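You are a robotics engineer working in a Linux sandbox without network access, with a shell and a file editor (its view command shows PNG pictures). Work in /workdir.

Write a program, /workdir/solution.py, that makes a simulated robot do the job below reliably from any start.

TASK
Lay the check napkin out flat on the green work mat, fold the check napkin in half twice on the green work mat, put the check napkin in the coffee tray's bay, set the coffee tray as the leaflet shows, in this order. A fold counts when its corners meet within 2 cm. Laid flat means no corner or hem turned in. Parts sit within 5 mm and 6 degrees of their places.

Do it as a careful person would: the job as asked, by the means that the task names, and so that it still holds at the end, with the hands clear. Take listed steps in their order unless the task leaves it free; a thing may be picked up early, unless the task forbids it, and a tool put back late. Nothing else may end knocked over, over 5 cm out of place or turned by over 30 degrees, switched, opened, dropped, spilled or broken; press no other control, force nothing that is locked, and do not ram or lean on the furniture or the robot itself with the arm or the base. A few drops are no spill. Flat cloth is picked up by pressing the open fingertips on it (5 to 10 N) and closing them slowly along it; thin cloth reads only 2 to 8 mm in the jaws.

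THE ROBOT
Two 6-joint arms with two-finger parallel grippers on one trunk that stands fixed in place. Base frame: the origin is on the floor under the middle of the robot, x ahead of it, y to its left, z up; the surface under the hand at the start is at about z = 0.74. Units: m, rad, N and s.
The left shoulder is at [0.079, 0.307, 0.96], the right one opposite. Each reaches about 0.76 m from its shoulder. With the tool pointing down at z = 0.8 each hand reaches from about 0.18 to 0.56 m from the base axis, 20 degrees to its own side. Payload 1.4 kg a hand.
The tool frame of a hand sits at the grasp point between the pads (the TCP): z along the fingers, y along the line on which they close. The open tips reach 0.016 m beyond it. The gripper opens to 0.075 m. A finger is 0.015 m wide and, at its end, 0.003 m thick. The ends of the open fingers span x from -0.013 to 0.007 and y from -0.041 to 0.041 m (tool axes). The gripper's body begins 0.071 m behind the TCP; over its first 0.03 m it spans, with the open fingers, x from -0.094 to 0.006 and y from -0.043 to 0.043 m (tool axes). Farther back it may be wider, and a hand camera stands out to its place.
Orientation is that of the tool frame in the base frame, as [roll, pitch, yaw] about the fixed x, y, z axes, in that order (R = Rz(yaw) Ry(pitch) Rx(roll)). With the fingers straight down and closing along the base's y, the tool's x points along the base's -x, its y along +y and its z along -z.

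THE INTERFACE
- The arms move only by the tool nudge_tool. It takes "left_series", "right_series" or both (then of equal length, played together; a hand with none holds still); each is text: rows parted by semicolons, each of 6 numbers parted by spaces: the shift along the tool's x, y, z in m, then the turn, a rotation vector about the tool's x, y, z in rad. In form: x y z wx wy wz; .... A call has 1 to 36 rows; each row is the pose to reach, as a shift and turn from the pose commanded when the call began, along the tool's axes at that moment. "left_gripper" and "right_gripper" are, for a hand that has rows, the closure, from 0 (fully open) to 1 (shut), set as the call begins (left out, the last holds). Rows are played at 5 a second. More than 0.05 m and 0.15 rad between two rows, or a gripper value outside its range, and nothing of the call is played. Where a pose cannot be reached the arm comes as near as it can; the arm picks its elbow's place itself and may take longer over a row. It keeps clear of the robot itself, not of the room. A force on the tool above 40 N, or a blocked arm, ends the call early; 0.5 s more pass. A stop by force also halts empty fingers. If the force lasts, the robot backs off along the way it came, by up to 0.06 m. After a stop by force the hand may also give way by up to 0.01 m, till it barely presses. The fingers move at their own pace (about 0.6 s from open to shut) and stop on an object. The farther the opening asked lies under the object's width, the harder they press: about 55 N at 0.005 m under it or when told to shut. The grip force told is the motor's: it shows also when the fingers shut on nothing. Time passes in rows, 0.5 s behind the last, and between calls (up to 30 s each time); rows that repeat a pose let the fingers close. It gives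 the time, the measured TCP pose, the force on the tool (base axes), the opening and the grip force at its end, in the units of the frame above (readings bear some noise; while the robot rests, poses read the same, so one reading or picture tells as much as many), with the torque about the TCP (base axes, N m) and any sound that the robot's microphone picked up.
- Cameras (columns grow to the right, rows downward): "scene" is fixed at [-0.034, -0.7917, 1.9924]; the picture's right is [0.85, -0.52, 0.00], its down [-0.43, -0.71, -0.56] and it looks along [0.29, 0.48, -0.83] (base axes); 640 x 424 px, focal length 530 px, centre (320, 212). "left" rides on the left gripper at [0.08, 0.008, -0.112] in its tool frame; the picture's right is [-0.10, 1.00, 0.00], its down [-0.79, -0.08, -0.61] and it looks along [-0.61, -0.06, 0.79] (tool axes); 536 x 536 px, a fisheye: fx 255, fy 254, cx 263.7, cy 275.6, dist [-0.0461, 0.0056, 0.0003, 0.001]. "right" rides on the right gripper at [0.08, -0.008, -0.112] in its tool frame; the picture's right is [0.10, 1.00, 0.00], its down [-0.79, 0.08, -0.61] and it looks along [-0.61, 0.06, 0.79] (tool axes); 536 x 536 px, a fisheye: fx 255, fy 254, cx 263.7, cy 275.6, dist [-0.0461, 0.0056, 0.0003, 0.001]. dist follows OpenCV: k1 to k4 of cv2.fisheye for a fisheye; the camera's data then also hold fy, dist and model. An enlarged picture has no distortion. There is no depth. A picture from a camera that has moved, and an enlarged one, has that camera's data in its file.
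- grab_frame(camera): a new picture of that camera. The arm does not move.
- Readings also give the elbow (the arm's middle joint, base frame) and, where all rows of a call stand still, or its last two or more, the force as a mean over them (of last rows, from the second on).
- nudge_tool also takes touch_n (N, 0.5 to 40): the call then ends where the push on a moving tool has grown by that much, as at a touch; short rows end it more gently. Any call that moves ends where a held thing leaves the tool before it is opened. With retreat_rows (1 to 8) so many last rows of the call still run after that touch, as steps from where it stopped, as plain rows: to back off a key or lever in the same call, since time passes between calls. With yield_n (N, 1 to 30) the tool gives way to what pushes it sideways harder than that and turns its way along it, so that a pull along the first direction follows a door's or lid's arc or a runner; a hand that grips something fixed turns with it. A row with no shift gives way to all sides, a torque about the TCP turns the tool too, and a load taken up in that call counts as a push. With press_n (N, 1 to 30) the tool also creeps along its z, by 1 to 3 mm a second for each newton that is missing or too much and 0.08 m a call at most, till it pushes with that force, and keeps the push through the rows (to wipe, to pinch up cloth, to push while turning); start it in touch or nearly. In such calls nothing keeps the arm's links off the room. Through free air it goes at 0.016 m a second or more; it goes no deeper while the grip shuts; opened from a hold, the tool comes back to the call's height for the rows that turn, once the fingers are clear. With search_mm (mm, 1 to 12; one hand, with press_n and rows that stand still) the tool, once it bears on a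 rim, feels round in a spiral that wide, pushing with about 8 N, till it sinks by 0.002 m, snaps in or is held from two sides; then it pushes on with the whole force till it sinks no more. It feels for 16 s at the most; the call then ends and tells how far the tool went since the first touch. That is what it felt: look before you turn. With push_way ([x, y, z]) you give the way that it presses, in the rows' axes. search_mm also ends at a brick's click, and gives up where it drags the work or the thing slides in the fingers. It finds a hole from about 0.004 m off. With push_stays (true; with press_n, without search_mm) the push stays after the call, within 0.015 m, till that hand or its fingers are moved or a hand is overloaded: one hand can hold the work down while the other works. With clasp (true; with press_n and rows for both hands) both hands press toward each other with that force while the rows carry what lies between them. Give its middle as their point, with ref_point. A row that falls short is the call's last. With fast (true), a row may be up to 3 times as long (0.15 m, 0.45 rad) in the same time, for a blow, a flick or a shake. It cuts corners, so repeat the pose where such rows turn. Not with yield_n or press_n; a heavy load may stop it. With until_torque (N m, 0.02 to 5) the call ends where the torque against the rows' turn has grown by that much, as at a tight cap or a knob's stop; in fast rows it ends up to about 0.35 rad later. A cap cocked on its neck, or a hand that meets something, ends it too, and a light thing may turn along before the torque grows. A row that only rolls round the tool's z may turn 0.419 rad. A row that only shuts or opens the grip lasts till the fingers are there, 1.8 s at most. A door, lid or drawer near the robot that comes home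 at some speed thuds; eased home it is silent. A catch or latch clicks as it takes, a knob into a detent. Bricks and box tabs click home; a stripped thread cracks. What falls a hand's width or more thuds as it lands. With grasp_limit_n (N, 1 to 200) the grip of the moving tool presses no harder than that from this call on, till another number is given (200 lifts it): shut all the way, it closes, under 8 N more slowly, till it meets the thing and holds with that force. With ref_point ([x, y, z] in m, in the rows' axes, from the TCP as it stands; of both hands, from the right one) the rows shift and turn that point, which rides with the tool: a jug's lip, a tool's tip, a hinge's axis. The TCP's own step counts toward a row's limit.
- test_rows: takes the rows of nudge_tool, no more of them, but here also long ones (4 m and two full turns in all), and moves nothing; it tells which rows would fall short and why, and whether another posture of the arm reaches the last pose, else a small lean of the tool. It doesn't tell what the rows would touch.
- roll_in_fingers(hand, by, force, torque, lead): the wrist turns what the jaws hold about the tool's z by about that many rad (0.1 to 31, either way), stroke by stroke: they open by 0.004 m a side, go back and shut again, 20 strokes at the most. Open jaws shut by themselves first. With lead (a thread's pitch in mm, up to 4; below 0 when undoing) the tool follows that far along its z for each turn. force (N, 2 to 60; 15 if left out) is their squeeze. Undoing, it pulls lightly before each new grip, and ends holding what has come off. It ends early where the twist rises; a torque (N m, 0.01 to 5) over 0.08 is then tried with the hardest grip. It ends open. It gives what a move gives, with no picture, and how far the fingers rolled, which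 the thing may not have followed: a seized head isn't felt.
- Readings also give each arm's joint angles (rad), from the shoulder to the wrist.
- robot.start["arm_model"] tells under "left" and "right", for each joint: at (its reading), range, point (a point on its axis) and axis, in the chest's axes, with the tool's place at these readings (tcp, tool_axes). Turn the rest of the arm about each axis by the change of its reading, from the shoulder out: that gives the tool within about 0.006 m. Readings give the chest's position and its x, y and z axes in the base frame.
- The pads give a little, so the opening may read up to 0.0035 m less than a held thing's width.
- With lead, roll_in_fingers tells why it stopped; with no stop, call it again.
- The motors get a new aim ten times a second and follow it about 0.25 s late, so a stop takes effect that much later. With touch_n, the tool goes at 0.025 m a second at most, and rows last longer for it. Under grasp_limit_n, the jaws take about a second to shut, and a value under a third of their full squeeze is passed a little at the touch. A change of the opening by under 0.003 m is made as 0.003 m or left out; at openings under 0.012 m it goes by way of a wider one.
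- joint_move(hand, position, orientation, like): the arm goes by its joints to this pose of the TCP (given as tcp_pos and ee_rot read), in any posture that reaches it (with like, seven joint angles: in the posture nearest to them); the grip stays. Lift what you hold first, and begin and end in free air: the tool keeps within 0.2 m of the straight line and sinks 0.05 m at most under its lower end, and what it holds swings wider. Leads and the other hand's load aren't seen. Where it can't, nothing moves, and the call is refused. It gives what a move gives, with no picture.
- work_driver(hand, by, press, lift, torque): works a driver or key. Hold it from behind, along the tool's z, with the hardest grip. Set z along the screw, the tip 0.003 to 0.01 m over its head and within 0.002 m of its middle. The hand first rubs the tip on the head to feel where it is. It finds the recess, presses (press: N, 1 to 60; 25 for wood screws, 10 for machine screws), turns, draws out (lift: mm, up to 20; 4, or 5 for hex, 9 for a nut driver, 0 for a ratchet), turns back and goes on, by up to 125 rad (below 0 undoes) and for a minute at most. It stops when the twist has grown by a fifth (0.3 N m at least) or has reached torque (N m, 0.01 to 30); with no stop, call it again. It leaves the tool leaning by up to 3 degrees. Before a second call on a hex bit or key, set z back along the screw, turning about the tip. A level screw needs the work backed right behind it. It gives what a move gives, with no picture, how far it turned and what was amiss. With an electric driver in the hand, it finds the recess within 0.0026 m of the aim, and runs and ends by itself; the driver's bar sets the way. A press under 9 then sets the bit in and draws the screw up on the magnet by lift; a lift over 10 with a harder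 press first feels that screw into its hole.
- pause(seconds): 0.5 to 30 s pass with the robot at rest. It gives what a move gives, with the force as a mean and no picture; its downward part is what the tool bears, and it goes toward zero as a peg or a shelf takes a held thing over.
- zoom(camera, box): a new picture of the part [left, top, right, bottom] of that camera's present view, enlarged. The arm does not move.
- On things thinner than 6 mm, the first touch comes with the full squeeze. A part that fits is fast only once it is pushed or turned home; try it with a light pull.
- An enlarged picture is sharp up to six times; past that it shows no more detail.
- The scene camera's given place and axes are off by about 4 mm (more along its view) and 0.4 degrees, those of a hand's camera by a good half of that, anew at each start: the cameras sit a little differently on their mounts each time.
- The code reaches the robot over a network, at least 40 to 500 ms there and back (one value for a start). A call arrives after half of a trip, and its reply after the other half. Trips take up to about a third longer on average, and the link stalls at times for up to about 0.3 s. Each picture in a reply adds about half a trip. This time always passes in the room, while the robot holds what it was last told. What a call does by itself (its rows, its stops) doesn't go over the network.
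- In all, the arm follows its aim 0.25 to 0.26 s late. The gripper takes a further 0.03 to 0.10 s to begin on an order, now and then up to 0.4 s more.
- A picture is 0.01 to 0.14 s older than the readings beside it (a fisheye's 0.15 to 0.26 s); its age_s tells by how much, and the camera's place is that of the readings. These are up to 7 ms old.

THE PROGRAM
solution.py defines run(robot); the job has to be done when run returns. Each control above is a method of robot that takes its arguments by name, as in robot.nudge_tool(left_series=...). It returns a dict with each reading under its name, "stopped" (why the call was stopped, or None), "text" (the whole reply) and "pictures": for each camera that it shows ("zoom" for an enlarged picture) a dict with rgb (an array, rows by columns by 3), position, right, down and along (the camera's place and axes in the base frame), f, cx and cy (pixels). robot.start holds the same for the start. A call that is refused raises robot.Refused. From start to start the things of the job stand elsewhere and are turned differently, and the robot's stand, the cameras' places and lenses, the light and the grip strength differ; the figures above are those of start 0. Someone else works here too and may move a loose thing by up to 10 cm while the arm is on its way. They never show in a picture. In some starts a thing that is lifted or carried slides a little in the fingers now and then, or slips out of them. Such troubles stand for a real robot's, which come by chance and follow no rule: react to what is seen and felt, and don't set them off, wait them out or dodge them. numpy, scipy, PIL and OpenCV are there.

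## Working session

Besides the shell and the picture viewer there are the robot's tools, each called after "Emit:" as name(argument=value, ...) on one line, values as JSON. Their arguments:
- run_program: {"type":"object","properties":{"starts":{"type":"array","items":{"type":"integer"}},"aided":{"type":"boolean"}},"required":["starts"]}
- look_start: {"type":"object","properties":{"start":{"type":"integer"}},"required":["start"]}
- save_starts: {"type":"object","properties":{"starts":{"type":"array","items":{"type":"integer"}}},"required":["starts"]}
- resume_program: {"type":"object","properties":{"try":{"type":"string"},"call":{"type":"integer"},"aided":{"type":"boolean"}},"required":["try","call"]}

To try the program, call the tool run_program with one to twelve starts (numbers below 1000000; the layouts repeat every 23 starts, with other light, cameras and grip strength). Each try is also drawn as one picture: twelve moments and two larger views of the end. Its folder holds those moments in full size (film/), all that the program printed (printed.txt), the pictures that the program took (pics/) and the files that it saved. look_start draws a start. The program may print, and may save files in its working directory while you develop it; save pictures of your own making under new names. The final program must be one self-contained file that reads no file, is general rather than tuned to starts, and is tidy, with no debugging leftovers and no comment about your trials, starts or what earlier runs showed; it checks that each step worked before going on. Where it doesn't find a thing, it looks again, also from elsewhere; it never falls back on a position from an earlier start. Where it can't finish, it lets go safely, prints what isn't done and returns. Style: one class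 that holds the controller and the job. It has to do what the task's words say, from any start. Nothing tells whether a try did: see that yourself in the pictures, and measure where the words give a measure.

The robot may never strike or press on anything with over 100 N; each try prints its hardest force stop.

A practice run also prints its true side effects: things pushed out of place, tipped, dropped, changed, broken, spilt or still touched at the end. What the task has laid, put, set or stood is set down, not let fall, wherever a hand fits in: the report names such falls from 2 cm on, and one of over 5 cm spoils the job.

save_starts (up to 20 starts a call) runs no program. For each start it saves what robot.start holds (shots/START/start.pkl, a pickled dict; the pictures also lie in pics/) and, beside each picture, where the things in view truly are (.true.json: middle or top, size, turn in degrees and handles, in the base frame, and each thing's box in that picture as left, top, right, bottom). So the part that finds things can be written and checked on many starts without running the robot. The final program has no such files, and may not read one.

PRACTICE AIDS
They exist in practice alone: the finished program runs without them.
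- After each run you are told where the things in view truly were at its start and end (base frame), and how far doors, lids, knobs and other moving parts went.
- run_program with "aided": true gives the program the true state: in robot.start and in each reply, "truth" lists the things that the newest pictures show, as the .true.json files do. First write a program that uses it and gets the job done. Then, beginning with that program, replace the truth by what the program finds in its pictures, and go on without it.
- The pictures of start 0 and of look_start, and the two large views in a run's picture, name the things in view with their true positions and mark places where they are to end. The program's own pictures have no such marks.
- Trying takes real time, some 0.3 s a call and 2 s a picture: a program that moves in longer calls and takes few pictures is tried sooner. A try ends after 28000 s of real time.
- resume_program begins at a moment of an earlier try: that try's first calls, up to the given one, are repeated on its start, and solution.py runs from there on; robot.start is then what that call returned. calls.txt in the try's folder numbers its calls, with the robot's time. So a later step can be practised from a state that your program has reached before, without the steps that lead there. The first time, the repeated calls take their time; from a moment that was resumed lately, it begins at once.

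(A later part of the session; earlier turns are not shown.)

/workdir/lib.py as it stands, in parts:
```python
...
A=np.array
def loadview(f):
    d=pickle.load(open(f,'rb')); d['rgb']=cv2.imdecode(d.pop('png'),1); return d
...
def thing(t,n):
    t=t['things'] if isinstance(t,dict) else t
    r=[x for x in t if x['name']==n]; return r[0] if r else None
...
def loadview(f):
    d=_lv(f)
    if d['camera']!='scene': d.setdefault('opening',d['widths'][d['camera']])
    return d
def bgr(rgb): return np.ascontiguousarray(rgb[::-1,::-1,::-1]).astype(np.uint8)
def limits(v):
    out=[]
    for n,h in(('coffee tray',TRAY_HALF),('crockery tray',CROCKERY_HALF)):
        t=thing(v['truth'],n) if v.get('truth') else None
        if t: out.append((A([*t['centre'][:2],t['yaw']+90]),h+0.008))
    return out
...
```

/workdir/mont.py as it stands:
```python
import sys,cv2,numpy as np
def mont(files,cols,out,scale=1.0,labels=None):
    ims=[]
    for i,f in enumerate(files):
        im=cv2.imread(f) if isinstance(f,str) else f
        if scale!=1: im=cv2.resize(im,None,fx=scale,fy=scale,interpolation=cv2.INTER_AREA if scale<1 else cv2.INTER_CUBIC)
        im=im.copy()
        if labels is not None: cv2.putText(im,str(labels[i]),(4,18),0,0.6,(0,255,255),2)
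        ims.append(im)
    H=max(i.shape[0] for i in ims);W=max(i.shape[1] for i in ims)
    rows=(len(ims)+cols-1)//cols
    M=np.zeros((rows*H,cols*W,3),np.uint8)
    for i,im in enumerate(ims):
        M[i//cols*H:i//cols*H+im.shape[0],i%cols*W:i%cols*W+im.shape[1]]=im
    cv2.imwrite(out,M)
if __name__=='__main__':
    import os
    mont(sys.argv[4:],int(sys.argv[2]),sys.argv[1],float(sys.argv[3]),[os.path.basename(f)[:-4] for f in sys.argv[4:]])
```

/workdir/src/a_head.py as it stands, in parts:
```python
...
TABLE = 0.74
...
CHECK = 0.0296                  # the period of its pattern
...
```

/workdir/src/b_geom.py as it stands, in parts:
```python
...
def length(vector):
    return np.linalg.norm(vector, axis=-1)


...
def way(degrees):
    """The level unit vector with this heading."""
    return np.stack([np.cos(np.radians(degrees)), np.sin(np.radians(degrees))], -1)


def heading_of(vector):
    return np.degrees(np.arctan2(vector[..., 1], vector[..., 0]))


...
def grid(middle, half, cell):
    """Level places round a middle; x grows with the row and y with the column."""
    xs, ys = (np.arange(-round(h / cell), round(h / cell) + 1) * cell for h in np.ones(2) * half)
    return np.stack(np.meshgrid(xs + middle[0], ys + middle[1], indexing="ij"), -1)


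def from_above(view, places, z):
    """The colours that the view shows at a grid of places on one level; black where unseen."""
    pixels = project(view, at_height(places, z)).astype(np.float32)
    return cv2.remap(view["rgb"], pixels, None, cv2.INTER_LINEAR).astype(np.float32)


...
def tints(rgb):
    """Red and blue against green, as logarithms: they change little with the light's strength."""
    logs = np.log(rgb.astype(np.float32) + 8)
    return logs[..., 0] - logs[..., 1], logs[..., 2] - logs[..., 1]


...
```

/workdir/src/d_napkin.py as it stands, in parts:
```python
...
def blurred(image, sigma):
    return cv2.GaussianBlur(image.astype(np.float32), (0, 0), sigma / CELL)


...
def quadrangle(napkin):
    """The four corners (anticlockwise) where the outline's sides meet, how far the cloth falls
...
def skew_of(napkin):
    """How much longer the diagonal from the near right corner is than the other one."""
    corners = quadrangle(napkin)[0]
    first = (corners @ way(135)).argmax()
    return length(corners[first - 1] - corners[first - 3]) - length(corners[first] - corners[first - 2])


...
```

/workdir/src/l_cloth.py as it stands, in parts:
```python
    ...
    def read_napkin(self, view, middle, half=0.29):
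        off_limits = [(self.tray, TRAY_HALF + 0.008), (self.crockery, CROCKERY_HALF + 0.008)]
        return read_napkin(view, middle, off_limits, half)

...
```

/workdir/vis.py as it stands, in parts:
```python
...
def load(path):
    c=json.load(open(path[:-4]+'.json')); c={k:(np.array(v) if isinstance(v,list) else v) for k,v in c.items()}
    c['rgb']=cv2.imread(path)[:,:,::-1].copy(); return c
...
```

```bash
cd /workdir; cat lib.py | head -50; cat > t90.py <<'E'
# absolute corner motion during fold 2
from lib import *
import sys,re
mm=lambda x:(1000*A(x)).round().astype(int).tolist()
def nap(v):
    t=thing(v['truth'],'check napkin'); return (A(t['own_corners']),t['lies_open'],A(t['centre'])) if t else (None,0,None)
for d in sorted(x for a in sys.argv[1:] for x in glob.glob(f'runs/{a}*')):
    vs=[pickle.load(open(f,'rb'))|{'f':f} for f in sorted(glob.glob(d+'/view*.pkl'))]
    idx=[i for i,v in enumerate(vs) if v['by']=='find_napkin' and v['truth']]
    F2=[l.strip() for l in open(d+'/log.txt') if l.startswith('FOLD2')]
    for a,b in zip(idx,idx[1:]):
        S,so,_=nap(vs[a]); Q,qo,_=nap(vs[b])
        if not(.46<so<.54 and .2<qo<.29): continue
        o=np.argsort(S[:,1]); r,l=o[:2],o[2:]
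        G=nap(vs[b-1])[0]
        print(d[5:8],d[-2:],'v%d-%d'%(a+1,b+1),'L',mm(S[l,:2].mean(0)),'R',mm(S[r,:2].mean(0)),'| scoop: L',mm(G[l,1]-S[l,1]),'R',mm((G-S)[r,:2].mean(0)),'| end: R',mm((Q-S)[r,:2].mean(0)),'off',mm(Q[l,:2].mean(0)-Q[r,:2].mean(0)),'tip',mm(vs[b-1]['poses']['right'][0]-np.r_[S[l,:2].mean(0),TABLE]),'w',vs[b-1]['widths']['right'])
    for l in F2: print('      ',l)
E
python3 t90.py 111 112
```

```text
import glob,pickle,json
src=''.join(open(f).read() for f in sorted(glob.glob('/workdir/src/?_*.py')))
exec(src)
np.set_printoptions(precision=4,suppress=True,linewidth=170)
from mont import mont
A=np.array
def loadview(f):
    d=pickle.load(open(f,'rb')); d['rgb']=cv2.imdecode(d.pop('png'),1); return d
def things(st): return json.load(open(f'/workdir/shots/{st%23}/pics/000_scene.true.json'))['things']
def thing(t,n):
    t=t['things'] if isinstance(t,dict) else t
    r=[x for x in t if x['name']==n]; return r[0] if r else None
class Fake:
    def __init__(s,st): s.start=pickle.load(open(f'/workdir/shots/{st}/start.pkl','rb'))
    def grab_frame(s,camera): return s.start
_lv=loadview
def loadview(f):
    d=_lv(f)
    if d['camera']!='scene': d.setdefault('opening',d['widths'][d['camera']])
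    return d
def bgr(rgb): return np.ascontiguousarray(rgb[::-1,::-1,::-1]).astype(np.uint8)
def limits(v):
    out=[]
    for n,h in(('coffee tray',TRAY_HALF),('crockery tray',CROCKERY_HALF)):
        t=thing(v['truth'],n) if v.get('truth') else None
        if t: out.append((A([*t['centre'][:2],t['yaw']+90]),h+0.008))
    return out
def draw(n,k=1.5):
    rgb=n['rgb'].copy(); rgb[~n['free']]*=0.5; im=cv2.resize(bgr(rgb),None,fx=k,fy=k); top=n['places'][-1,-1]
    px=lambda p:tuple(int(x) for x in np.rint(((top-A(p)[:2])[::-1]/CELL+.5)*k-.5))
    return im,px
111 56 v22-28 L [484, 81] R [494, -246] | scoop: L [2, 3] R [-2, 6] | end: R [0, -2] off [4, 3] tip [-76, -34, 6] w 0.0026
       FOLD2 held [-83.1 -42.1] dragged [1.6 4.9] shift [ 0.6 -4. ] landing [ 0.4157 -0.205 ]
       FOLD2 held [-99.4 -16.8] dragged [  3.8 -10.4] shift [ 1.1 -2. ] landing [ 0.3599 -0.2147]
111 58 v22-29 L [454, 105] R [454, -228] | scoop: L [-6, -6] R [-1, 1] | end: R [1, -2] off [7, 4] tip [-69, -41, 4] w 0.01
       FOLD2 held [-77.1 -40. ] dragged [1.4 0.2] shift [ 2.5 -3.4] landing [ 0.3898 -0.1849]
112 60 v22-29 L [488, 42] R [486, -292] | scoop: L [-5, -4] R [0, 6] | end: R [0, 12] off [-2, -23] tip [-70, -42, 3] w 0.0029
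       FOLD2 held [-78.5 -40.3] dragged [0.3 1.9] shift [ 0.4 -6. ] landing [ 0.4103 -0.2511]
112 61 v34-42 L [457, 78] R [454, -252] | scoop: L [-14, -13] R [-1, 2] | end: R [-2, 9] off [1, -1] tip [-69, -42, 1] w 0.0025
       FOLD2 held [-74.7 -35.1] dragged [ 0.2 -2.1] shift [-0. -4.] landing [ 0.3799 -0.2106]
112 62 v51-57 L [452, 82] R [456, -251] | scoop: L [-3, -3] R [1, 3] | end: R [9, 12] off [-5, -13] tip [-72, -38, 2] w 0.0118
       FOLD2 held [-80.9 -37.4] dragged [ 2.3 -1.8] shift [-1.  -2.2] landing [ 0.3795 -0.2169]
112 63 v55-61 L [453, 78] R [452, -250] | scoop: L [-2, -2] R [-1, 1] | end: R [2, -4] off [0, 0] tip [-69, -34, 4] w 0.0026
       FOLD2 held [-72.8 -42.2] dragged [ 0.9 -2.2] shift [ 3.  -3.9] landing [ 0.3846 -0.2069]
       FOLD2 held [-80. -34.] dragged [1.7 1.6] shift [ 3.5 -4. ] landing [ 0.3774 -0.2056]
112 64 v26-32 L [488, 36] R [486, -288] | scoop: L [-5, -5] R [-1, 4] | end: R [-3, 4] off [-1, 2] tip [-73, -31, 2] w 0.0023
       FOLD2 held [-80.2 -37.8] dragged [1.5 0.3] shift [ 0.2 -4.6] landing [ 0.407  -0.2452]
112 65 v22-29 L [451, 78] R [453, -249] | scoop: L [-8, -8] R [-1, 3] | end: R [3, -7] off [-4, -3] tip [-64, -40, 4] w 0.0027
       FOLD2 held [-78.  -42.6] dragged [0.8 0.2] shift [ 2.9 -4.4] landing [ 0.3788 -0.2062]
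112 66 v23-29 L [458, 86] R [454, -248] | scoop: L [-11, -12] R [0, 4] | end: R [1, -2] off [6, -1] tip [-72, -44, 2] w 0.0026
       FOLD2 held [-79.3 -44.9] dragged [1.1 1.5] shift [-0.7  0. ] landing [ 0.3792 -0.2045]
112 67 v23-29 L [454, 84] R [452, -246] | scoop: L [-1, -4] R [0, 4] | end: R [-1, 4] off [5, -3] tip [-65, -42, 1] w 0.0074
       FOLD2 held [-79.3 -41.9] dragged [1.9 0.1] shift [ 1. -4.] landing [ 0.3783 -0.207 ]
112 68 v23-29 L [436, 104] R [452, -224] | scoop: L [-8, -8] R [-1, 2] | end: R [-5, 4] off [6, -16] tip [-66, -45, 1] w 0.0026
       FOLD2 held [-76.2 -41.9] dragged [ 2.8 -0.3] shift [-0.6 -1.7] landing [ 0.379 -0.196]
112 69 v32-40 L [448, 83] R [456, -248] | scoop: L [-6, -7] R [0, 2] | end: R [3, 7] off [-4, 1] tip [-66, -34, 5] w 0.0087
       FOLD2 held [-77.4 -38.7] dragged [ 3.2 -1.5] shift [-0.3 -2.3] landing [ 0.3825 -0.2094]
```

```bash
cd /workdir; for s in 60 62 68 66; do echo == $s; awk '/^L folds 1/{p=1} /^L out/{p=0} p' runs/112_start$s/log.txt | grep -E 'SHIFT|MISS|view|SLIP|^W|FOLD2|fold_over|settle' | cut -c1-150; done; cat t86.py
```

```text
== 60
  hover<fold_over c140 t 189.4 790 l [0.256 0.438 0.968] err [-1.  0. -2.] F [-0.5, -1.2, -0.8] w 0.0199 0.0
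  hover<fold_over c140 t 189.4 790 r [ 0.408 -0.24   0.774] err [-1.  1. -1.] F [0.6, 0.1, 0.2] w 0.0538 0.1
  view 23 right refined
SHIFT right [ 0.0004 -0.006 ] 0.9812136
  view 24 right refined
SHIFT right [ 0.0007 -0.0033] 0.97614557
  view 25 right refined
SHIFT right [ 0.0009 -0.0052] 0.9676677
MISS right [-0.1 -4.2] [0.23, 0.03, -0.01] 0.0537
  settle<come_down c151 t 200.8 830 r [0.415 0.015 0.765] err [-0. -2.  3.] F [2.9, 2.6, -0.5] w 0.0538 0.0
  settle<come_down c152 t 201.6 832 r [0.419 0.02  0.765] err [4. 2. 3.] F [-2.7, -2.9, 1.4] w 0.0538 0.0
  view 26 right refined
SHIFT right [ 0.0006 -0.0055] 0.9716334
MISS right [-0.  -0.7] [0.16, 0.04, 0.02] 0.0537
  view 27 right refined
SHIFT right [ 0.002  -0.0039] 0.9806632
  view 28 right refined
SHIFT right [ 0.0023 -0.002 ] 0.9668142
W [0.0027]
FOLD2 held [-78.5 -40.3] dragged [0.3 1.9] shift [ 0.4 -6. ] landing [ 0.4103 -0.2511]
  fold_over<napkin_step c171 t 223.1 988 r [ 0.415 -0.254  0.754] err [ 2. -3.  1.] F [-1.4, 1.6, 1.2] w 0.0026 49.6
  settle<fold_over c172 t 223.9 995 r [ 0.416 -0.252  0.754] err [ 3. -0.  0.] F [0.7, 0.0, 0.8] w 0.0026 49.8
  settle<fold_over c173 t 224.7 1001 r [ 0.411 -0.25   0.754] err [-2.  1.  0.] F [0.5, -0.4, 0.6] w 0.0026 50.4
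  jaws<fold_over c174 t 225.7 1007 r [ 0.411 -0.25   0.754] err [-2.  1.  0.] F [0.9, 0.4, 0.0] w 0.0156 0.1
  fold_over<napkin_step c175 t 227.2 1014 r [ 0.406 -0.307  0.813] err [0. 1. 0.] F [-0.8, 0.4, -1.3] w 0.0156 0.0
== 62
  hover<fold_over c295 t 422.6 1444 l [0.254 0.438 0.967] err [-2.  0. -3.] F [-1.1, -0.4, -0.8] w 0.0197 0.0
  hover<fold_over c295 t 422.6 1444 r [ 0.378 -0.204  0.772] err [-2. -1. -3.] F [0.1, -0.5, 1.0] w 0.0544 0.2
  view 52 right refined
SHIFT right [-0.001  -0.0022] 0.9772614
  view 53 right refined
SHIFT right [0.0006 0.001 ] 0.9806984
  view 54 right refined
SHIFT right [-0.0016  0.001 ] 0.9745907
MISS right [0.  1.1] [0.26, 0.07, 0.03] 0.0544
  view 55 right refined
SHIFT right [-0.0016  0.0015] 0.9811061
  view 56 right refined
SHIFT right [ 0.0007 -0.0004] 0.9741412
W [0.0105]
FOLD2 held [-80.9 -37.4] dragged [ 2.3 -1.8] shift [-1.  -2.2] landing [ 0.3795 -0.2169]
  fold_over<napkin_step c320 t 451.3 1610 r [ 0.382 -0.218  0.75 ] err [ 0. -1. -3.] F [-1.6, 0.7, 0.2] w 0.0097 50.2
  jaws<fold_over c321 t 452.5 1619 r [ 0.385 -0.217  0.752] err [ 3. -0. -1.] F [-0.9, -0.5, 1.1] w 0.0158 0.0
  fold_over<napkin_step c322 t 454.1 1631 r [ 0.376 -0.273  0.812] err [ 1.  1. -1.] F [0.9, -0.7, -0.8] w 0.0158 0.0
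== 68
  hover<fold_over c128 t 185.8 790 l [0.256 0.437 0.968] err [-1. -0. -2.] F [-0.4, -0.8, -1.5] w 0.0195 0.2
  hover<fold_over c128 t 185.8 790 r [ 0.373 -0.188  0.775] err [-1. -1. -0.] F [0.1, 0.4, 1.3] w 0.0538 0.0
  view 24 right refined
SHIFT right [-0.0006 -0.0017] 0.98039603
  view 25 right refined
SHIFT right [-0.0015  0.    ] 0.97955656
  view 26 right refined
SHIFT right [-0.0039 -0.0012] 0.95999014
MISS right [ 0.1 -2. ] [0.17, 0.01, 0.02] 0.0538
  view 27 right refined
SHIFT right [-0.0024  0.0006] 0.9761786
SLIP
  view 28 right refined
SHIFT right [0.0004 0.0003] 0.9649605
W [0.0024]
FOLD2 held [-76.2 -41.9] dragged [ 2.8 -0.3] shift [-0.6 -1.7] landing [ 0.379 -0.196]
  fold_over<napkin_step c154 t 216.8 973 r [ 0.382 -0.2    0.752] err [ 1. -4. -1.] F [-1.7, 1.0, 1.3] w 0.0024 57.9
  settle<fold_over c155 t 217.6 980 r [ 0.382 -0.198  0.751] err [ 0. -2. -2.] F [-1.6, -0.2, 1.6] w 0.0024 57.4
  jaws<fold_over c156 t 218.4 987 r [ 0.383 -0.198  0.751] err [ 2. -2. -2.] F [-1.7, 1.6, 1.1] w 0.0163 0.1
  fold_over<napkin_step c157 t 220.0 997 r [ 0.377 -0.254  0.814] err [-0. -0.  1.] F [-0.5, 1.3, 0.2] w 0.0163 0.1
== 66
  hover<fold_over c135 t 209.0 816 l [0.258 0.438 0.97 ] err [ 1.  0. -0.] F [-0.3, -0.6, -1.1] w 0.0198 0.2
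  hover<fold_over c135 t 209.0 816 r [ 0.374 -0.205  0.775] err [-2. -1.  0.] F [0.0, -0.1, 1.3] w 0.0538 0.0
  view 24 right refined
SHIFT right [-0.0007  0.    ] 0.97813475
  view 25 right refined
SHIFT right [-0.0019  0.    ] 0.9780129
  settle<come_down c142 t 217.6 834 r [0.382 0.062 0.76 ] err [-1. -1. -2.] F [-1.1, -1.2, 0.4] w 0.0538 0.1
  view 26 right refined
SHIFT right [-0.0021 -0.0018] 0.9660169
MISS right [-0.  -1.7] [0.19, 0.02, 0.01] 0.0538
  view 27 right refined
SHIFT right [-0.0018 -0.0014] 0.97757185
  view 28 right refined
SHIFT right [-0.0007  0.0001] 0.964895
W [0.0023]
FOLD2 held [-79.3 -44.9] dragged [1.1 1.5] shift [-0.7  0. ] landing [ 0.3792 -0.2045]
  fold_over<napkin_step c161 t 242.0 998 r [ 0.381 -0.206  0.75 ] err [-0. -1. -4.] F [-1.2, 0.4, 1.1] w 0.0023 52.8
  jaws<fold_over c162 t 247.7 1027 r [ 0.383 -0.205  0.751] err [ 1. -0. -2.] F [-1.4, 0.4, 0.9] w 0.0164 0.1
  fold_over<napkin_step c163 t 249.5 1039 r [ 0.375 -0.263  0.812] err [ 0. -1. -1.] F [-0.7, 0.6, -0.8] w 0.0164 0.1
from lib import *
import sys
ims=[];names=[]
for a in sys.argv[1:]:
    r,vs=a.split(':')
    for k in vs.split(','):
        v=loadview(f'runs/{r}/view{int(k):03d}.pkl')
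        n=read_napkin(v,v['hand'][0][:2],limits(v),.22)
        rgb=from_above(v,grid(v['hand'][0][:2],.22,CELL),TABLE+.002)
        if n:
            rgb[~n['free']]*=.5; rgb[grown(n['mask'],.002)&~n['mask']]=(0,0,255)
        ims.append(cv2.resize(bgr(rgb),None,fx=1.35,fy=1.35)); names.append(r[-2:]+':'+k+' z%.0f'%(1000*(v['hand'][0][2]-TABLE)))
mont(ims,5,'v/a.png',1,names)
```

```bash
cd /workdir; cat > t91.py <<'E'
from lib import *
import sys
ims=[];names=[]
for a in sys.argv[1:]:
    r,vs=a.split(':'); vs=list(map(int,vs.split(',')))
    v0=loadview(f'runs/{r}/view{vs[0]:03d}.pkl'); C0=A(thing(v0['truth'],'check napkin')['own_corners']); c=C0[:,:2].mean(0)-[.075,0]
    for k in vs:
        v=loadview(f'runs/{r}/view{int(k):03d}.pkl'); C=A(thing(v['truth'],'check napkin')['own_corners'])
        pl=grid(c,(.125,.225),.001); im=bgr(from_above(v,pl,TABLE+.002))
        px=lambda p:tuple(int(x) for x in np.rint((pl[-1,-1]-A(p)[:2])[::-1]/.001))
        for i,q in enumerate(C): cv2.circle(im,px(q),2,(255,0,0),-1); cv2.putText(im,str(i),px(q+[.004,-.002,0]),0,.35,(255,0,0),1)
        if v['by']=='find_napkin':
            n=read_napkin(v,c,limits(v)); q=quadrangle(n)[0]; cv2.polylines(im,[A([px(p) for p in q])],True,(0,255,255),1)
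        cv2.drawMarker(im,px(v['hand'][0]),(0,0,0),0,10)
        ims.append(im); names.append(r[-2:]+':%d'%k)
mont(ims,4,'v/a.png',1,names)
E
python3 t91.py 112_start60:22,23,28,29 112_start62:51,52,56,57 112_start68:23,24,28,29 112_start66:23,24,28,29
```

```text
(no output)
```

View /workdir/v/a.png

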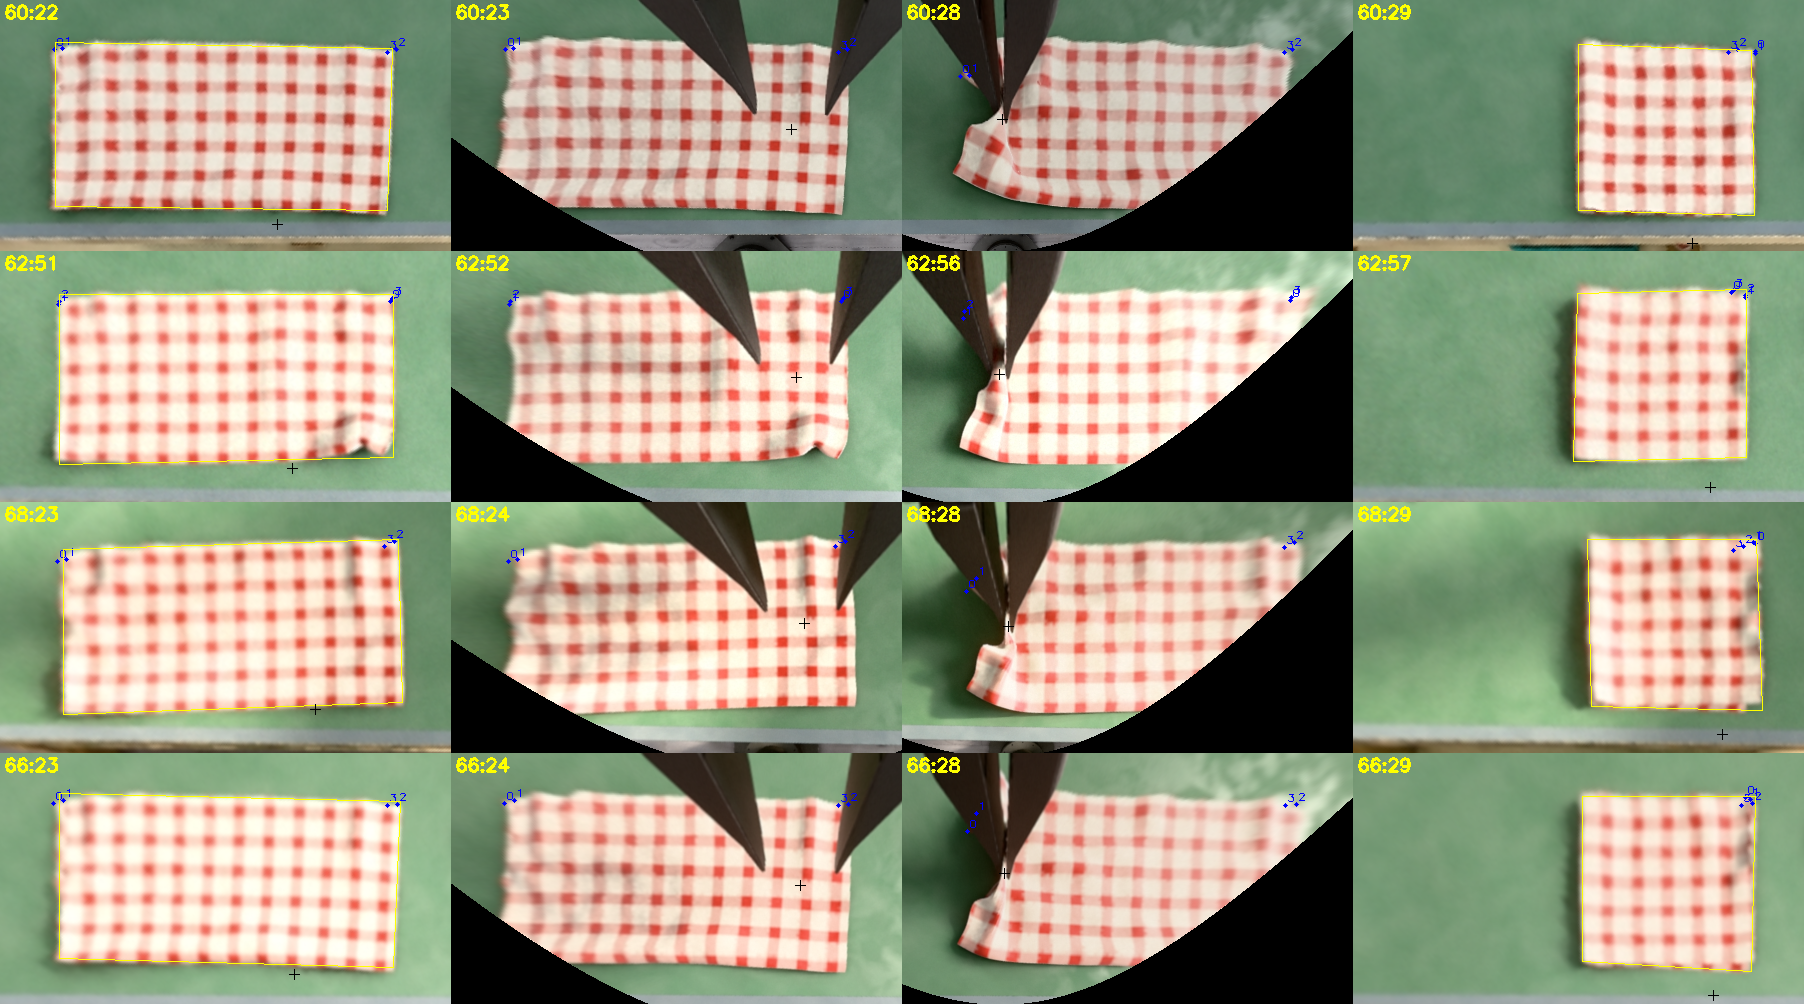

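```bash
cd /workdir; python3 t78.py 100 101 110 111 112 2>&1 | cut -c1-200; grep -h "mirrored =" src_bak*/l_cloth.py
```

```text
100_39 skew -12 T-B: L [5, -8] R [-12, -15] sh [7, 10] L,N,R,F [165, 333, 164, 344]
      D 18 x [5, -5, 1, 1] y [6, -6, 11, 11] z [1, 3, 4, 5] land [1, 11] | sh FL,NL,NR,C [1, 5, 6, 4] L,N,R,F [167, 178, 164, 167]
100_40 skew -12 T-B: L [7, -9] R [-11, -16] sh [14, 11] L,N,R,F [163, 335, 160, 344]
100_40 skew  -6 T-B: L [6, -9] R [-13, -15] sh [9, 16] L,N,R,F [167, 335, 158, 349]
100_40 skew  -4 T-B: L [6, -8] R [-16, -14] sh [10, 14] L,N,R,F [165, 337, 163, 347]
100_40 skew  -6 T-B: L [9, -7] R [-14, -15] sh [12, 14] L,N,R,F [164, 337, 164, 348]
100_41 skew   2 T-B: L [-14, 9] R [1, 9] sh [10, 7] L,N,R,F [166, 340, 166, 340]
      D 23 x [-2, 2, -13, 1] y [-4, 4, -10, 9] z [1, 6, 5, 6] land [-6, -1] | sh FL,NL,NR,C [4, 3, 1, 10] L,N,R,F [163, 166, 167, 174]
100_42 skew -16 T-B: L [2, -12] R [-12, -12] sh [3, 12] L,N,R,F [165, 335, 162, 336]
100_42 skew -11 T-B: L [6, -11] R [-7, -10] sh [7, 5] L,N,R,F [164, 337, 163, 340]
      D 18 x [3, -3, -3, -3] y [5, -5, -12, -6] z [1, 1, 3, 7] land [-3, -9] | sh FL,NL,NR,C [10, 6, 2, 12] L,N,R,F [168, 168, 165, 175]
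100_43 skew -18 T-B: L [5, -10] R [-9, -18] sh [9, 12] L,N,R,F [166, 333, 158, 346]
100_43 skew  -5 T-B: L [-2, -2] R [4, 0] sh [4, 2] L,N,R,F [159, 334, 165, 334]
      D 12 x [-2, 2, -10, -5] y [1, -1, -4, 4] z [1, 1, 4, 5] land [-7, 0] | sh FL,NL,NR,C [0, 5, 1, 1] L,N,R,F [167, 168, 164, 165]
101_44 skew  16 T-B: L [-7, 9] R [2, 11] sh [11, 9] L,N,R,F [164, 329, 164, 341]
      D 26 x [-2, 2, -12, -7] y [-6, 6, -16, 0] z [1, 2, 4, 7] land [-9, -8] | sh FL,NL,NR,C [5, 4, 2, 13] L,N,R,F [163, 162, 168, 176]
101_47 skew -13 T-B: L [-8, -48] R [3, -8] sh [1, 3] L,N,R,F [147, 334, 164, 339]
101_48 skew -17 T-B: L [1, -7] R [4, -2] sh [6, 4] L,N,R,F [167, 338, 163, 338]
      D 14 x [-2, 2, 6, 7] y [1, -1, -5, 6] z [1, 2, 3, 10] land [7, 1] | sh FL,NL,NR,C [2, 1, 5, 4] L,N,R,F [164, 167, 175, 170]
110_50 skew  -1 T-B: L [2, -2] R [1, -1] sh [7, 5] L,N,R,F [169, 333, 159, 339]
110_51 skew -16 T-B: L [2, -9] R [1, -9] sh [9, 2] L,N,R,F [163, 333, 160, 337]
      D 19 x [-1, 1, -9, -13] y [5, -5, -12, -8] z [1, 3, 1, 9] land [-11, -10] | sh FL,NL,NR,C [8, 2, 2, 4] L,N,R,F [164, 165, 164, 172]
110_52 skew -19 T-B: L [6, -12] R [4, -10] sh [12, 4] L,N,R,F [163, 336, 163, 344]
110_53 skew -11 T-B: L [-9, -1] R [4, -3] sh [6, 0] L,N,R,F [158, 337, 164, 332]
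      D 15 x [-3, 3, -8, 5] y [2, -2, -5, 4] z [1, 1, 4, 1] land [-2, -1] | sh FL,NL,NR,C [2, 1, 2, 6] L,N,R,F [166, 166, 173, 166]
110_54 skew -15 T-B: L [1, -10] R [2, -7] sh [5, 1] L,N,R,F [163, 340, 163, 333]
      D 13 x [-1, 1, -3, 2] y [3, -3, 10, 8] z [1, 1, 5, 5] land [-1, 9] | sh FL,NL,NR,C [2, 4, 0, 2] L,N,R,F [164, 166, 164, 166]
111_56 skew -14 T-B: L [0, -6] R [6, -6] sh [1, 4] L,N,R,F [166, 338, 161, 338]
      D 19 x [-3, 3, 1, 6] y [2, -2, -5, 10] z [1, 1, 2, 12] land [4, 3] | sh FL,NL,NR,C [2, 2, 1, 6] L,N,R,F [168, 164, 170, 173]
111_57 skew -29 T-B: L [1, -11] R [3, -8] sh [7, 2] L,N,R,F [165, 340, 164, 333]
111_58 skew -19 T-B: L [1, -9] R [6, -7] sh [8, 4] L,N,R,F [164, 338, 164, 338]
      D 12 x [-3, 3, 7, 7] y [4, -4, 0, 7] z [1, 1, 2, 3] land [7, 4] | sh FL,NL,NR,C [3, 3, 2, 11] L,N,R,F [167, 169, 171, 173]
112_60 skew -23 T-B: L [1, -8] R [3, -9] sh [8, 5] L,N,R,F [164, 334, 163, 337]
      D 27 x [-2, 2, -3, -1] y [4, -5, -23, -23] z [0, 1, 1, 5] land [-2, -23] | sh FL,NL,NR,C [4, 2, 3, 3] L,N,R,F [166, 176, 164, 176]
112_61 skew -22 T-B: L [-6, -9] R [2, -3] sh [3, 1] L,N,R,F [160, 340, 163, 326]
      D 8 x [-1, 1, 0, 1] y [2, -2, 0, -1] z [1, 1, 7, 8] land [1, -1] | sh FL,NL,NR,C [5, 4, 4, 5] L,N,R,F [167, 170, 171, 166]
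112_62 skew  -8 T-B: L [3, -1] R [3, -2] sh [4, 3] L,N,R,F [170, 334, 164, 334]
      D 15 x [-1, 1, -4, -6] y [1, -1, -13, -13] z [1, 3, 1, 3] land [-5, -13] | sh FL,NL,NR,C [2, 5, 2, 5] L,N,R,F [168, 173, 168, 169]
112_63 skew  -9 T-B: L [-7, 12] R [3, 9] sh [10, 7] L,N,R,F [151, 333, 169, 342]
112_63 skew  -3 T-B: L [16, -2] R [1, 2] sh [5, 3] L,N,R,F [162, 336, 165, 329]
      D 9 x [-1, 1, -1, 1] y [1, -1, -5, 5] z [1, 1, 6, 5] land [0, 0] | sh FL,NL,NR,C [1, 6, 1, 7] L,N,R,F [164, 169, 172, 166]
112_64 skew -30 T-B: L [-9, -21] R [5, -4] sh [5, 2] L,N,R,F [165, 339, 164, 333]
      D 14 x [-3, 3, -4, 3] y [3, -3, 3, 2] z [1, 1, 9, 14] land [-1, 2] | sh FL,NL,NR,C [7, 3, 4, 3] L,N,R,F [167, 170, 168, 170]
112_65 skew -28 T-B: L [-8, -17] R [6, -8] sh [9, 2] L,N,R,F [164, 337, 162, 333]
      D 15 x [-4, 4, -9, 1] y [3, -3, -5, 0] z [1, 1, 10, 8] land [-4, -3] | sh FL,NL,NR,C [6, 0, 1, 3] L,N,R,F [163, 165, 159, 168]
112_66 skew -18 T-B: L [3, -10] R [1, -10] sh [8, 6] L,N,R,F [165, 332, 166, 344]
      D 12 x [-1, 1, 5, 7] y [6, -6, -4, 2] z [1, 1, 7, 6] land [6, -1] | sh FL,NL,NR,C [3, 5, 4, 4] L,N,R,F [164, 172, 174, 172]
112_67 skew  -7 T-B: L [7, -8] R [3, -5] sh [5, 3] L,N,R,F [162, 331, 161, 338]
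      D 12 x [-2, 2, 7, 4] y [3, -3, -7, 1] z [1, 1, 1, 10] land [5, -3] | sh FL,NL,NR,C [4, 4, 5, 7] L,N,R,F [165, 171, 170, 167]
112_68 skew -27 T-B: L [2, -9] R [5, -9] sh [8, 3] L,N,R,F [166, 339, 163, 336]
      D 23 x [-2, 2, 6, 5] y [5, -5, -15, -17] z [1, 1, 5, 5] land [6, -16] | sh FL,NL,NR,C [6, 6, 10, 5] L,N,R,F [166, 171, 174, 172]
112_69 skew -12 T-B: L [-10, 10] R [4, 6] sh [2, 7] L,N,R,F [165, 340, 169, 340]
      D 23 x [-2, 2, -10, 2] y [-2, 2, -9, 10] z [1, 2, 5, 3] land [-4, 0] | sh FL,NL,NR,C [1, 1, 2, 9] L,N,R,F [168, 168, 168, 176]
        mirrored = far_right + held - far_left - (2 * (held - far_left) @ across + 0.002) * across
```

```bash
cd /workdir; cat tops.py; K=.5 N=18 python3 tops.py 112_start62
```

```text
import cv2,glob,sys,numpy as np,os
K=float(os.environ.get('K',.5)); rows=[]
for d in sorted(x for a in sys.argv[1:] for x in glob.glob(f'runs/{a}*')):
    fs=sorted(glob.glob(d+'/top*.png'))[-int(os.environ.get('N',9)):]; r=[]
    for f in fs:
        im=cv2.imread(f); m=int(im.shape[0]*.1); im=cv2.resize(im[m:-m,m:-m],(int(380*K),)*2,interpolation=cv2.INTER_AREA); cv2.putText(im,d.split('start')[1]+':'+f.split('top')[1][:-4],(2,12),0,.42,(0,255,255),1); r.append(im)
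    if r: rows.append(np.hstack(r))
W=max(r.shape[1] for r in rows); cv2.imwrite('v/a.png',np.vstack([np.pad(r,((0,0),(0,W-r.shape[1]),(0,0))) for r in rows]))
```

```bash
cd /workdir; cat > tops2.py <<'E'
import cv2,glob,sys,numpy as np,os
from mont import mont
ims=[];names=[]
for a in sys.argv[1:]:
    d,_,rng=a.partition(':'); lo,hi=map(int,rng.split('-')) if rng else (0,999)
    for f in sorted(glob.glob(f'runs/{d}/top*.png')):
        k=int(f.split('top')[1][:3])
        if lo<=k<=hi:
            im=cv2.imread(f); m=int(im.shape[0]*.06); ims.append(cv2.resize(im[m:-m,m:-m],(300,300),interpolation=cv2.INTER_AREA)); names.append(d.split('start')[1]+':%d'%k)
mont(ims,6,'v/a.png',1,names)
E
python3 tops2.py 112_start62 112_start63:22-50
```

```text
(no output)
```

View /workdir/v/a.png

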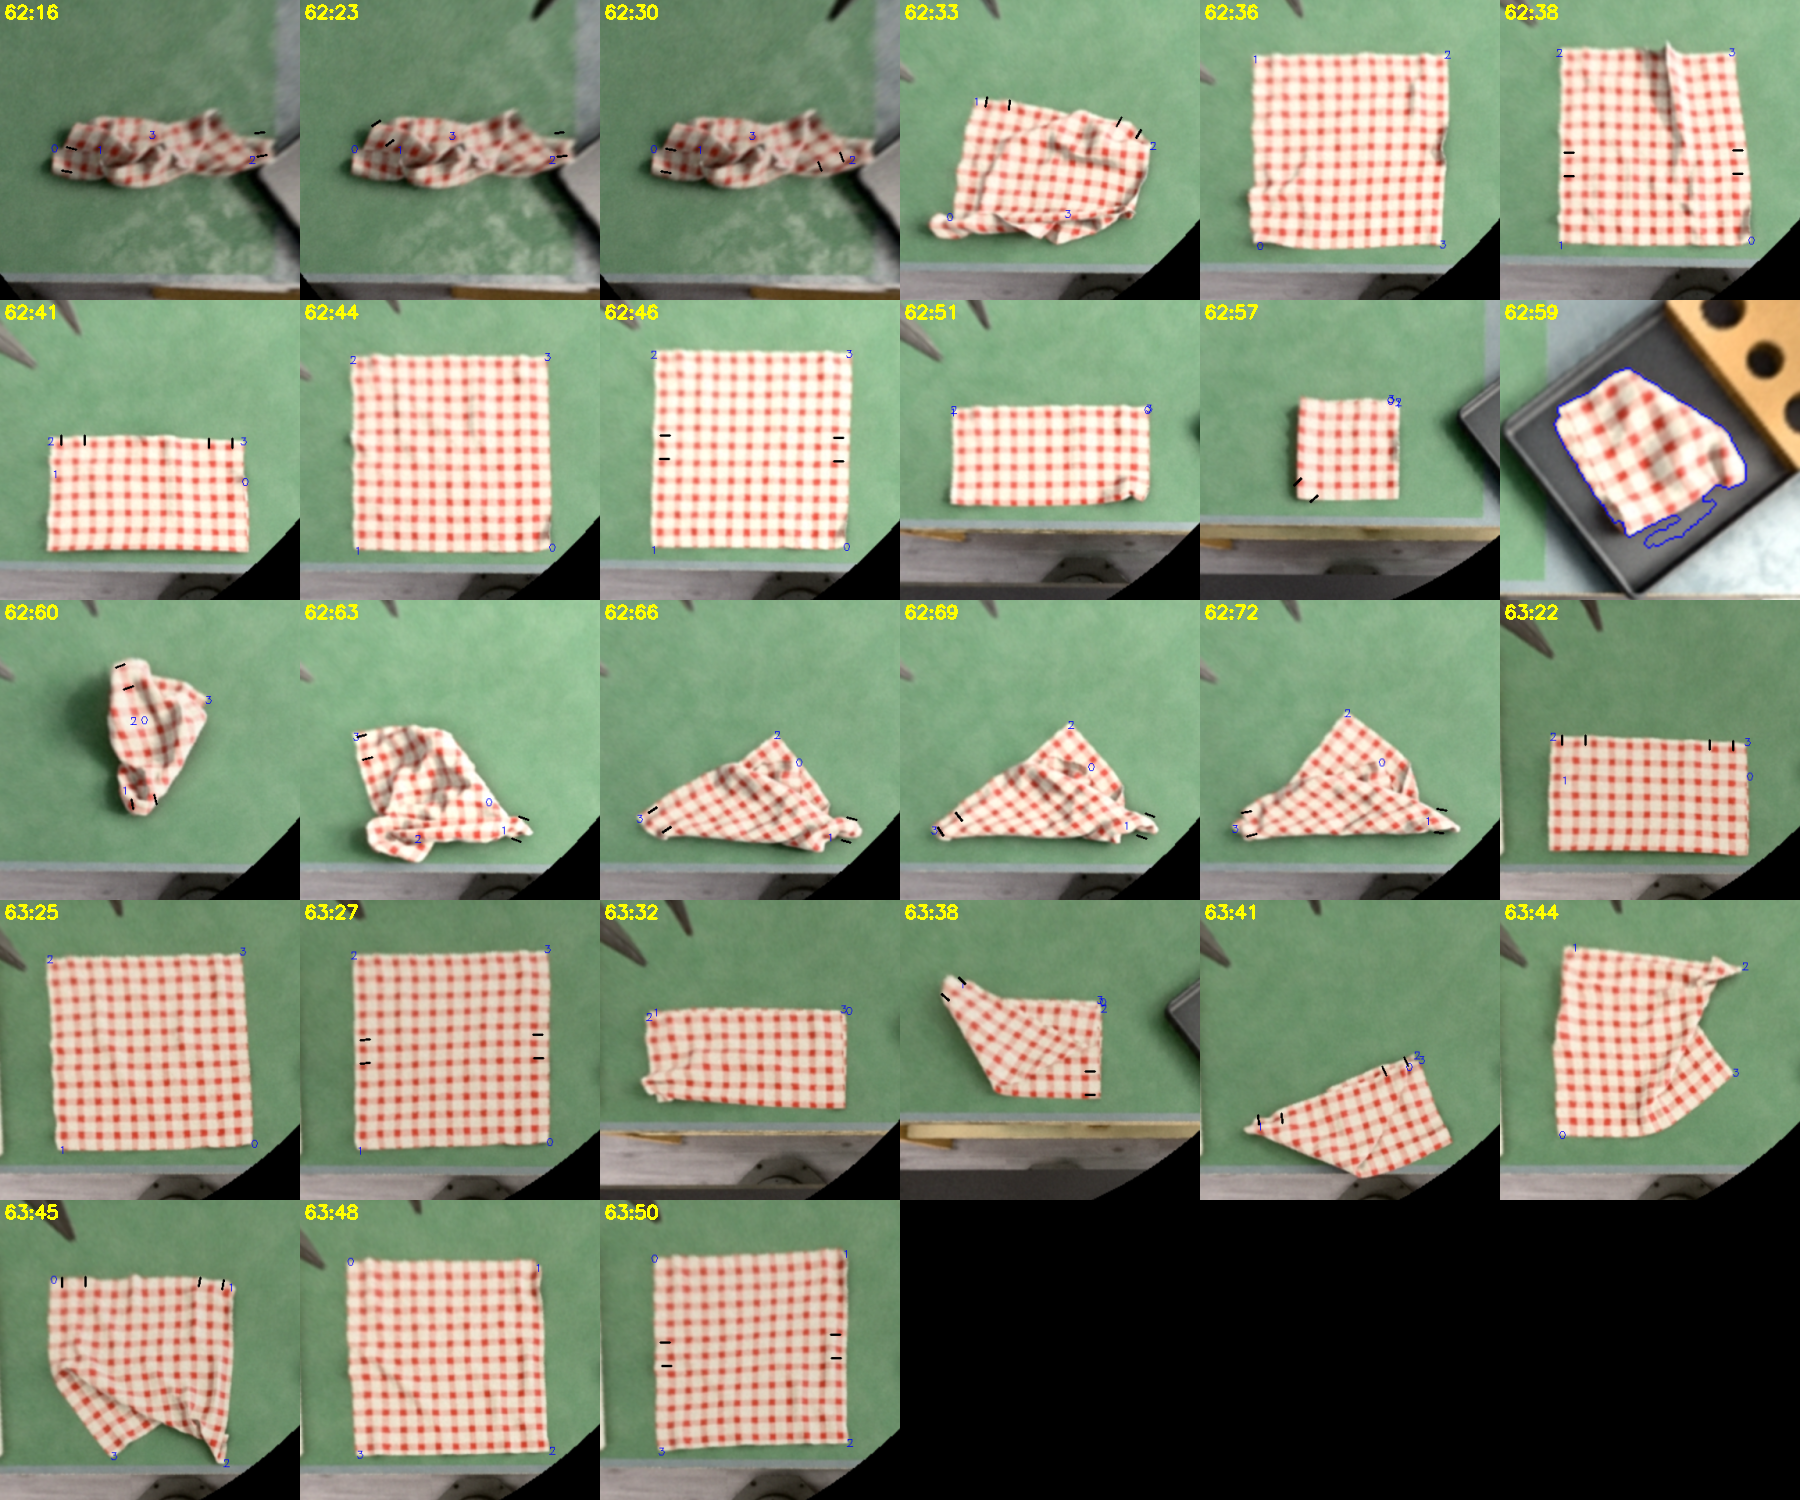

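```bash
cd /workdir; cat > t92.py <<'E'
# measure top-bottom sideways offset after fold 1 ; merits of turns on nearly flat napkins
from lib import *
import sys
mm=lambda x:(1000*A(x)).round().astype(int).tolist()
def nap(v):
    t=thing(v['truth'],'check napkin'); return (A(t['own_corners']),t['lies_open'],A(t['centre'])) if t else (None,0,None)
def stagger(n):
    c=quadrangle(n)[0]; fl,nl,nr,fr=np.roll(c,-(c@way(45)).argmax(),0)
    places,mask=n['places'],n['mask']&(n['depth']>.006)
    red=tints(n['rgb'])[0]; red=mask*(red-blurred(mask*red,.016)/(blurred(mask,.016)+1e-3))
    h=heading_of(nl-nr); out=[]
    def peak(h0,w):
        hs=h0+np.arange(-6,6.01,.1); P=places[mask]; R=(red*w)[mask]
        return hs[np.abs(np.exp(-2j*np.pi/CHECK*way(hs)@P.T)@R).argmax()]
    a=peak(h,1); b=peak(h-90,1)+90; left=(places-n['middle'])@way(h)>0
    return mm([2*.164*np.radians(x) for x in (a-h,peak(h,left)-h,peak(h,~left)-h,b-h)]), mm(((fl+fr)/2-(nl+nr)/2)@way(h))
ims=[];names=[]
for d in sorted(x for a in sys.argv[1:] for x in glob.glob(f'runs/{a}*')):
    vs=[v for v in (pickle.load(open(f,'rb'))|{'f':f} for f in sorted(glob.glob(d+'/view*.pkl'))) if v['by']=='find_napkin' and v['truth']]
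    for a,b in zip(vs,vs[1:]):
        (F,fo,fc),(S,so,sc)=nap(a),nap(b)
        if not(fo>.9 and .46<so<.54): continue
        o=np.argsort(S[:,1]); r=o[:2][np.argsort(F[o[:2],0])]; l=o[2:][np.argsort(-F[o[2:],0])]
        if length(S[r[0]]-S[r[1]])>.03: continue
        v=loadview(b['f']); n=read_napkin(v,sc[:2],limits(v)); v=loadview(a['f']); n0=read_napkin(v,fc[:2],limits(v))
        print(f"{d[5:8]}_{d[-2:]} skew {mm(length(F[r[0]]-F[l[0]])-length(F[r[1]]-F[l[1]])):3d} seen {mm(skew_of(n0)):3d} T-B: L {mm((S[l[0]]-S[l[1]])[:2])} R {mm((S[r[1]]-S[r[0]])[:2])}".ljust(62),*stagger(n))
E
python3 t92.py 100 101 110 111 112; python3 tops2.py 112_start63:17-21 112_start69:15-32 112_start61:15-34
```

```text
100_39 skew -12 seen -14 T-B: L [5, -8] R [-12, -15]           [-10, -10, -11, -6] 2
100_40 skew -12 seen -14 T-B: L [7, -9] R [-11, -16]           [-7, -7, -5, -10] 3
100_40 skew  -6 seen -14 T-B: L [6, -9] R [-13, -15]           [-21, -17, -23, -22] -3
100_40 skew  -4 seen  -9 T-B: L [6, -8] R [-16, -14]           [-10, -10, -9, -13] 0
100_40 skew  -6 seen  -9 T-B: L [9, -7] R [-14, -15]           [-9, -9, -7, -9] 2
100_41 skew   2 seen   8 T-B: L [-14, 9] R [1, 9]              [8, 7, 8, 6] 2
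100_42 skew -16 seen -16 T-B: L [2, -12] R [-12, -12]          [-7, -9, -5, -9] -4
100_42 skew -11 seen  -8 T-B: L [6, -11] R [-7, -10]           [-1, -2, 1, -2] 0
100_43 skew -18 seen -18 T-B: L [5, -10] R [-9, -18]           [-18, -15, -19, -15] -7
100_43 skew  -5 seen  -8 T-B: L [-2, -2] R [4, 0]              [3, 3, 3, 7] 3
101_44 skew  16 seen  20 T-B: L [-7, 9] R [2, 11]              [7, 13, 3, 0] -2
101_47 skew -13 seen -17 T-B: L [-8, -48] R [3, -8]            [7, 2, 9, 21] 9
101_48 skew -17 seen -13 T-B: L [1, -7] R [4, -2]              [-4, -6, -3, -3] 0
110_50 skew  -1 seen  -4 T-B: L [2, -2] R [1, -1]              [-9, -6, -10, -9] -5
110_51 skew -16 seen -21 T-B: L [2, -9] R [1, -9]              [-2, -3, -2, 0] 3
110_52 skew -19 seen -18 T-B: L [6, -12] R [4, -10]            [-3, -4, -2, 1] 5
110_53 skew -11 seen -13 T-B: L [-9, -1] R [4, -3]             [11, 9, 13, 14] 5
110_54 skew -15 seen  -9 T-B: L [1, -10] R [2, -7]             [-2, -6, 1, -1] -1
111_56 skew -14 seen -21 T-B: L [0, -6] R [6, -6]              [-5, -7, -3, -1] -5
111_57 skew -29 seen  -7 T-B: L [1, -11] R [3, -8]             [-2, -5, 0, 1] -2
111_58 skew -19 seen -23 T-B: L [1, -9] R [6, -7]              [-5, -6, -3, 1] 2
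112_60 skew -23 seen -21 T-B: L [1, -8] R [3, -9]              [-4, -2, -6, 1] -2
112_61 skew -22 seen  -6 T-B: L [-6, -9] R [2, -3]             [-2, -6, 1, 4] 0
112_62 skew  -8 seen  -8 T-B: L [3, -1] R [3, -2]              [-8, -7, -9, -6] -5
112_63 skew  -9 seen -10 T-B: L [-7, 12] R [3, 9]              [27, 25, 27, 21] 12
112_63 skew  -3 seen -18 T-B: L [16, -2] R [1, 2]              [0, -2, 1, 0] 2
112_64 skew -30 seen -11 T-B: L [-9, -21] R [5, -4]            [-1, -2, 1, 1] 3
112_65 skew -28 seen  -6 T-B: L [-8, -17] R [6, -8]            [1, 1, 1, 1] 2
112_66 skew -18 seen -16 T-B: L [3, -10] R [1, -10]            [-5, -1, -7, 1] 2
112_67 skew  -7 seen  -9 T-B: L [7, -8] R [3, -5]              [-2, -3, -1, 1] 4
112_68 skew -27 seen -21 T-B: L [2, -9] R [5, -9]              [-6, -9, -3, -1] -1
112_69 skew -12 seen -13 T-B: L [-10, 10] R [4, 6]             [11, 8, 12, 13] 2
```

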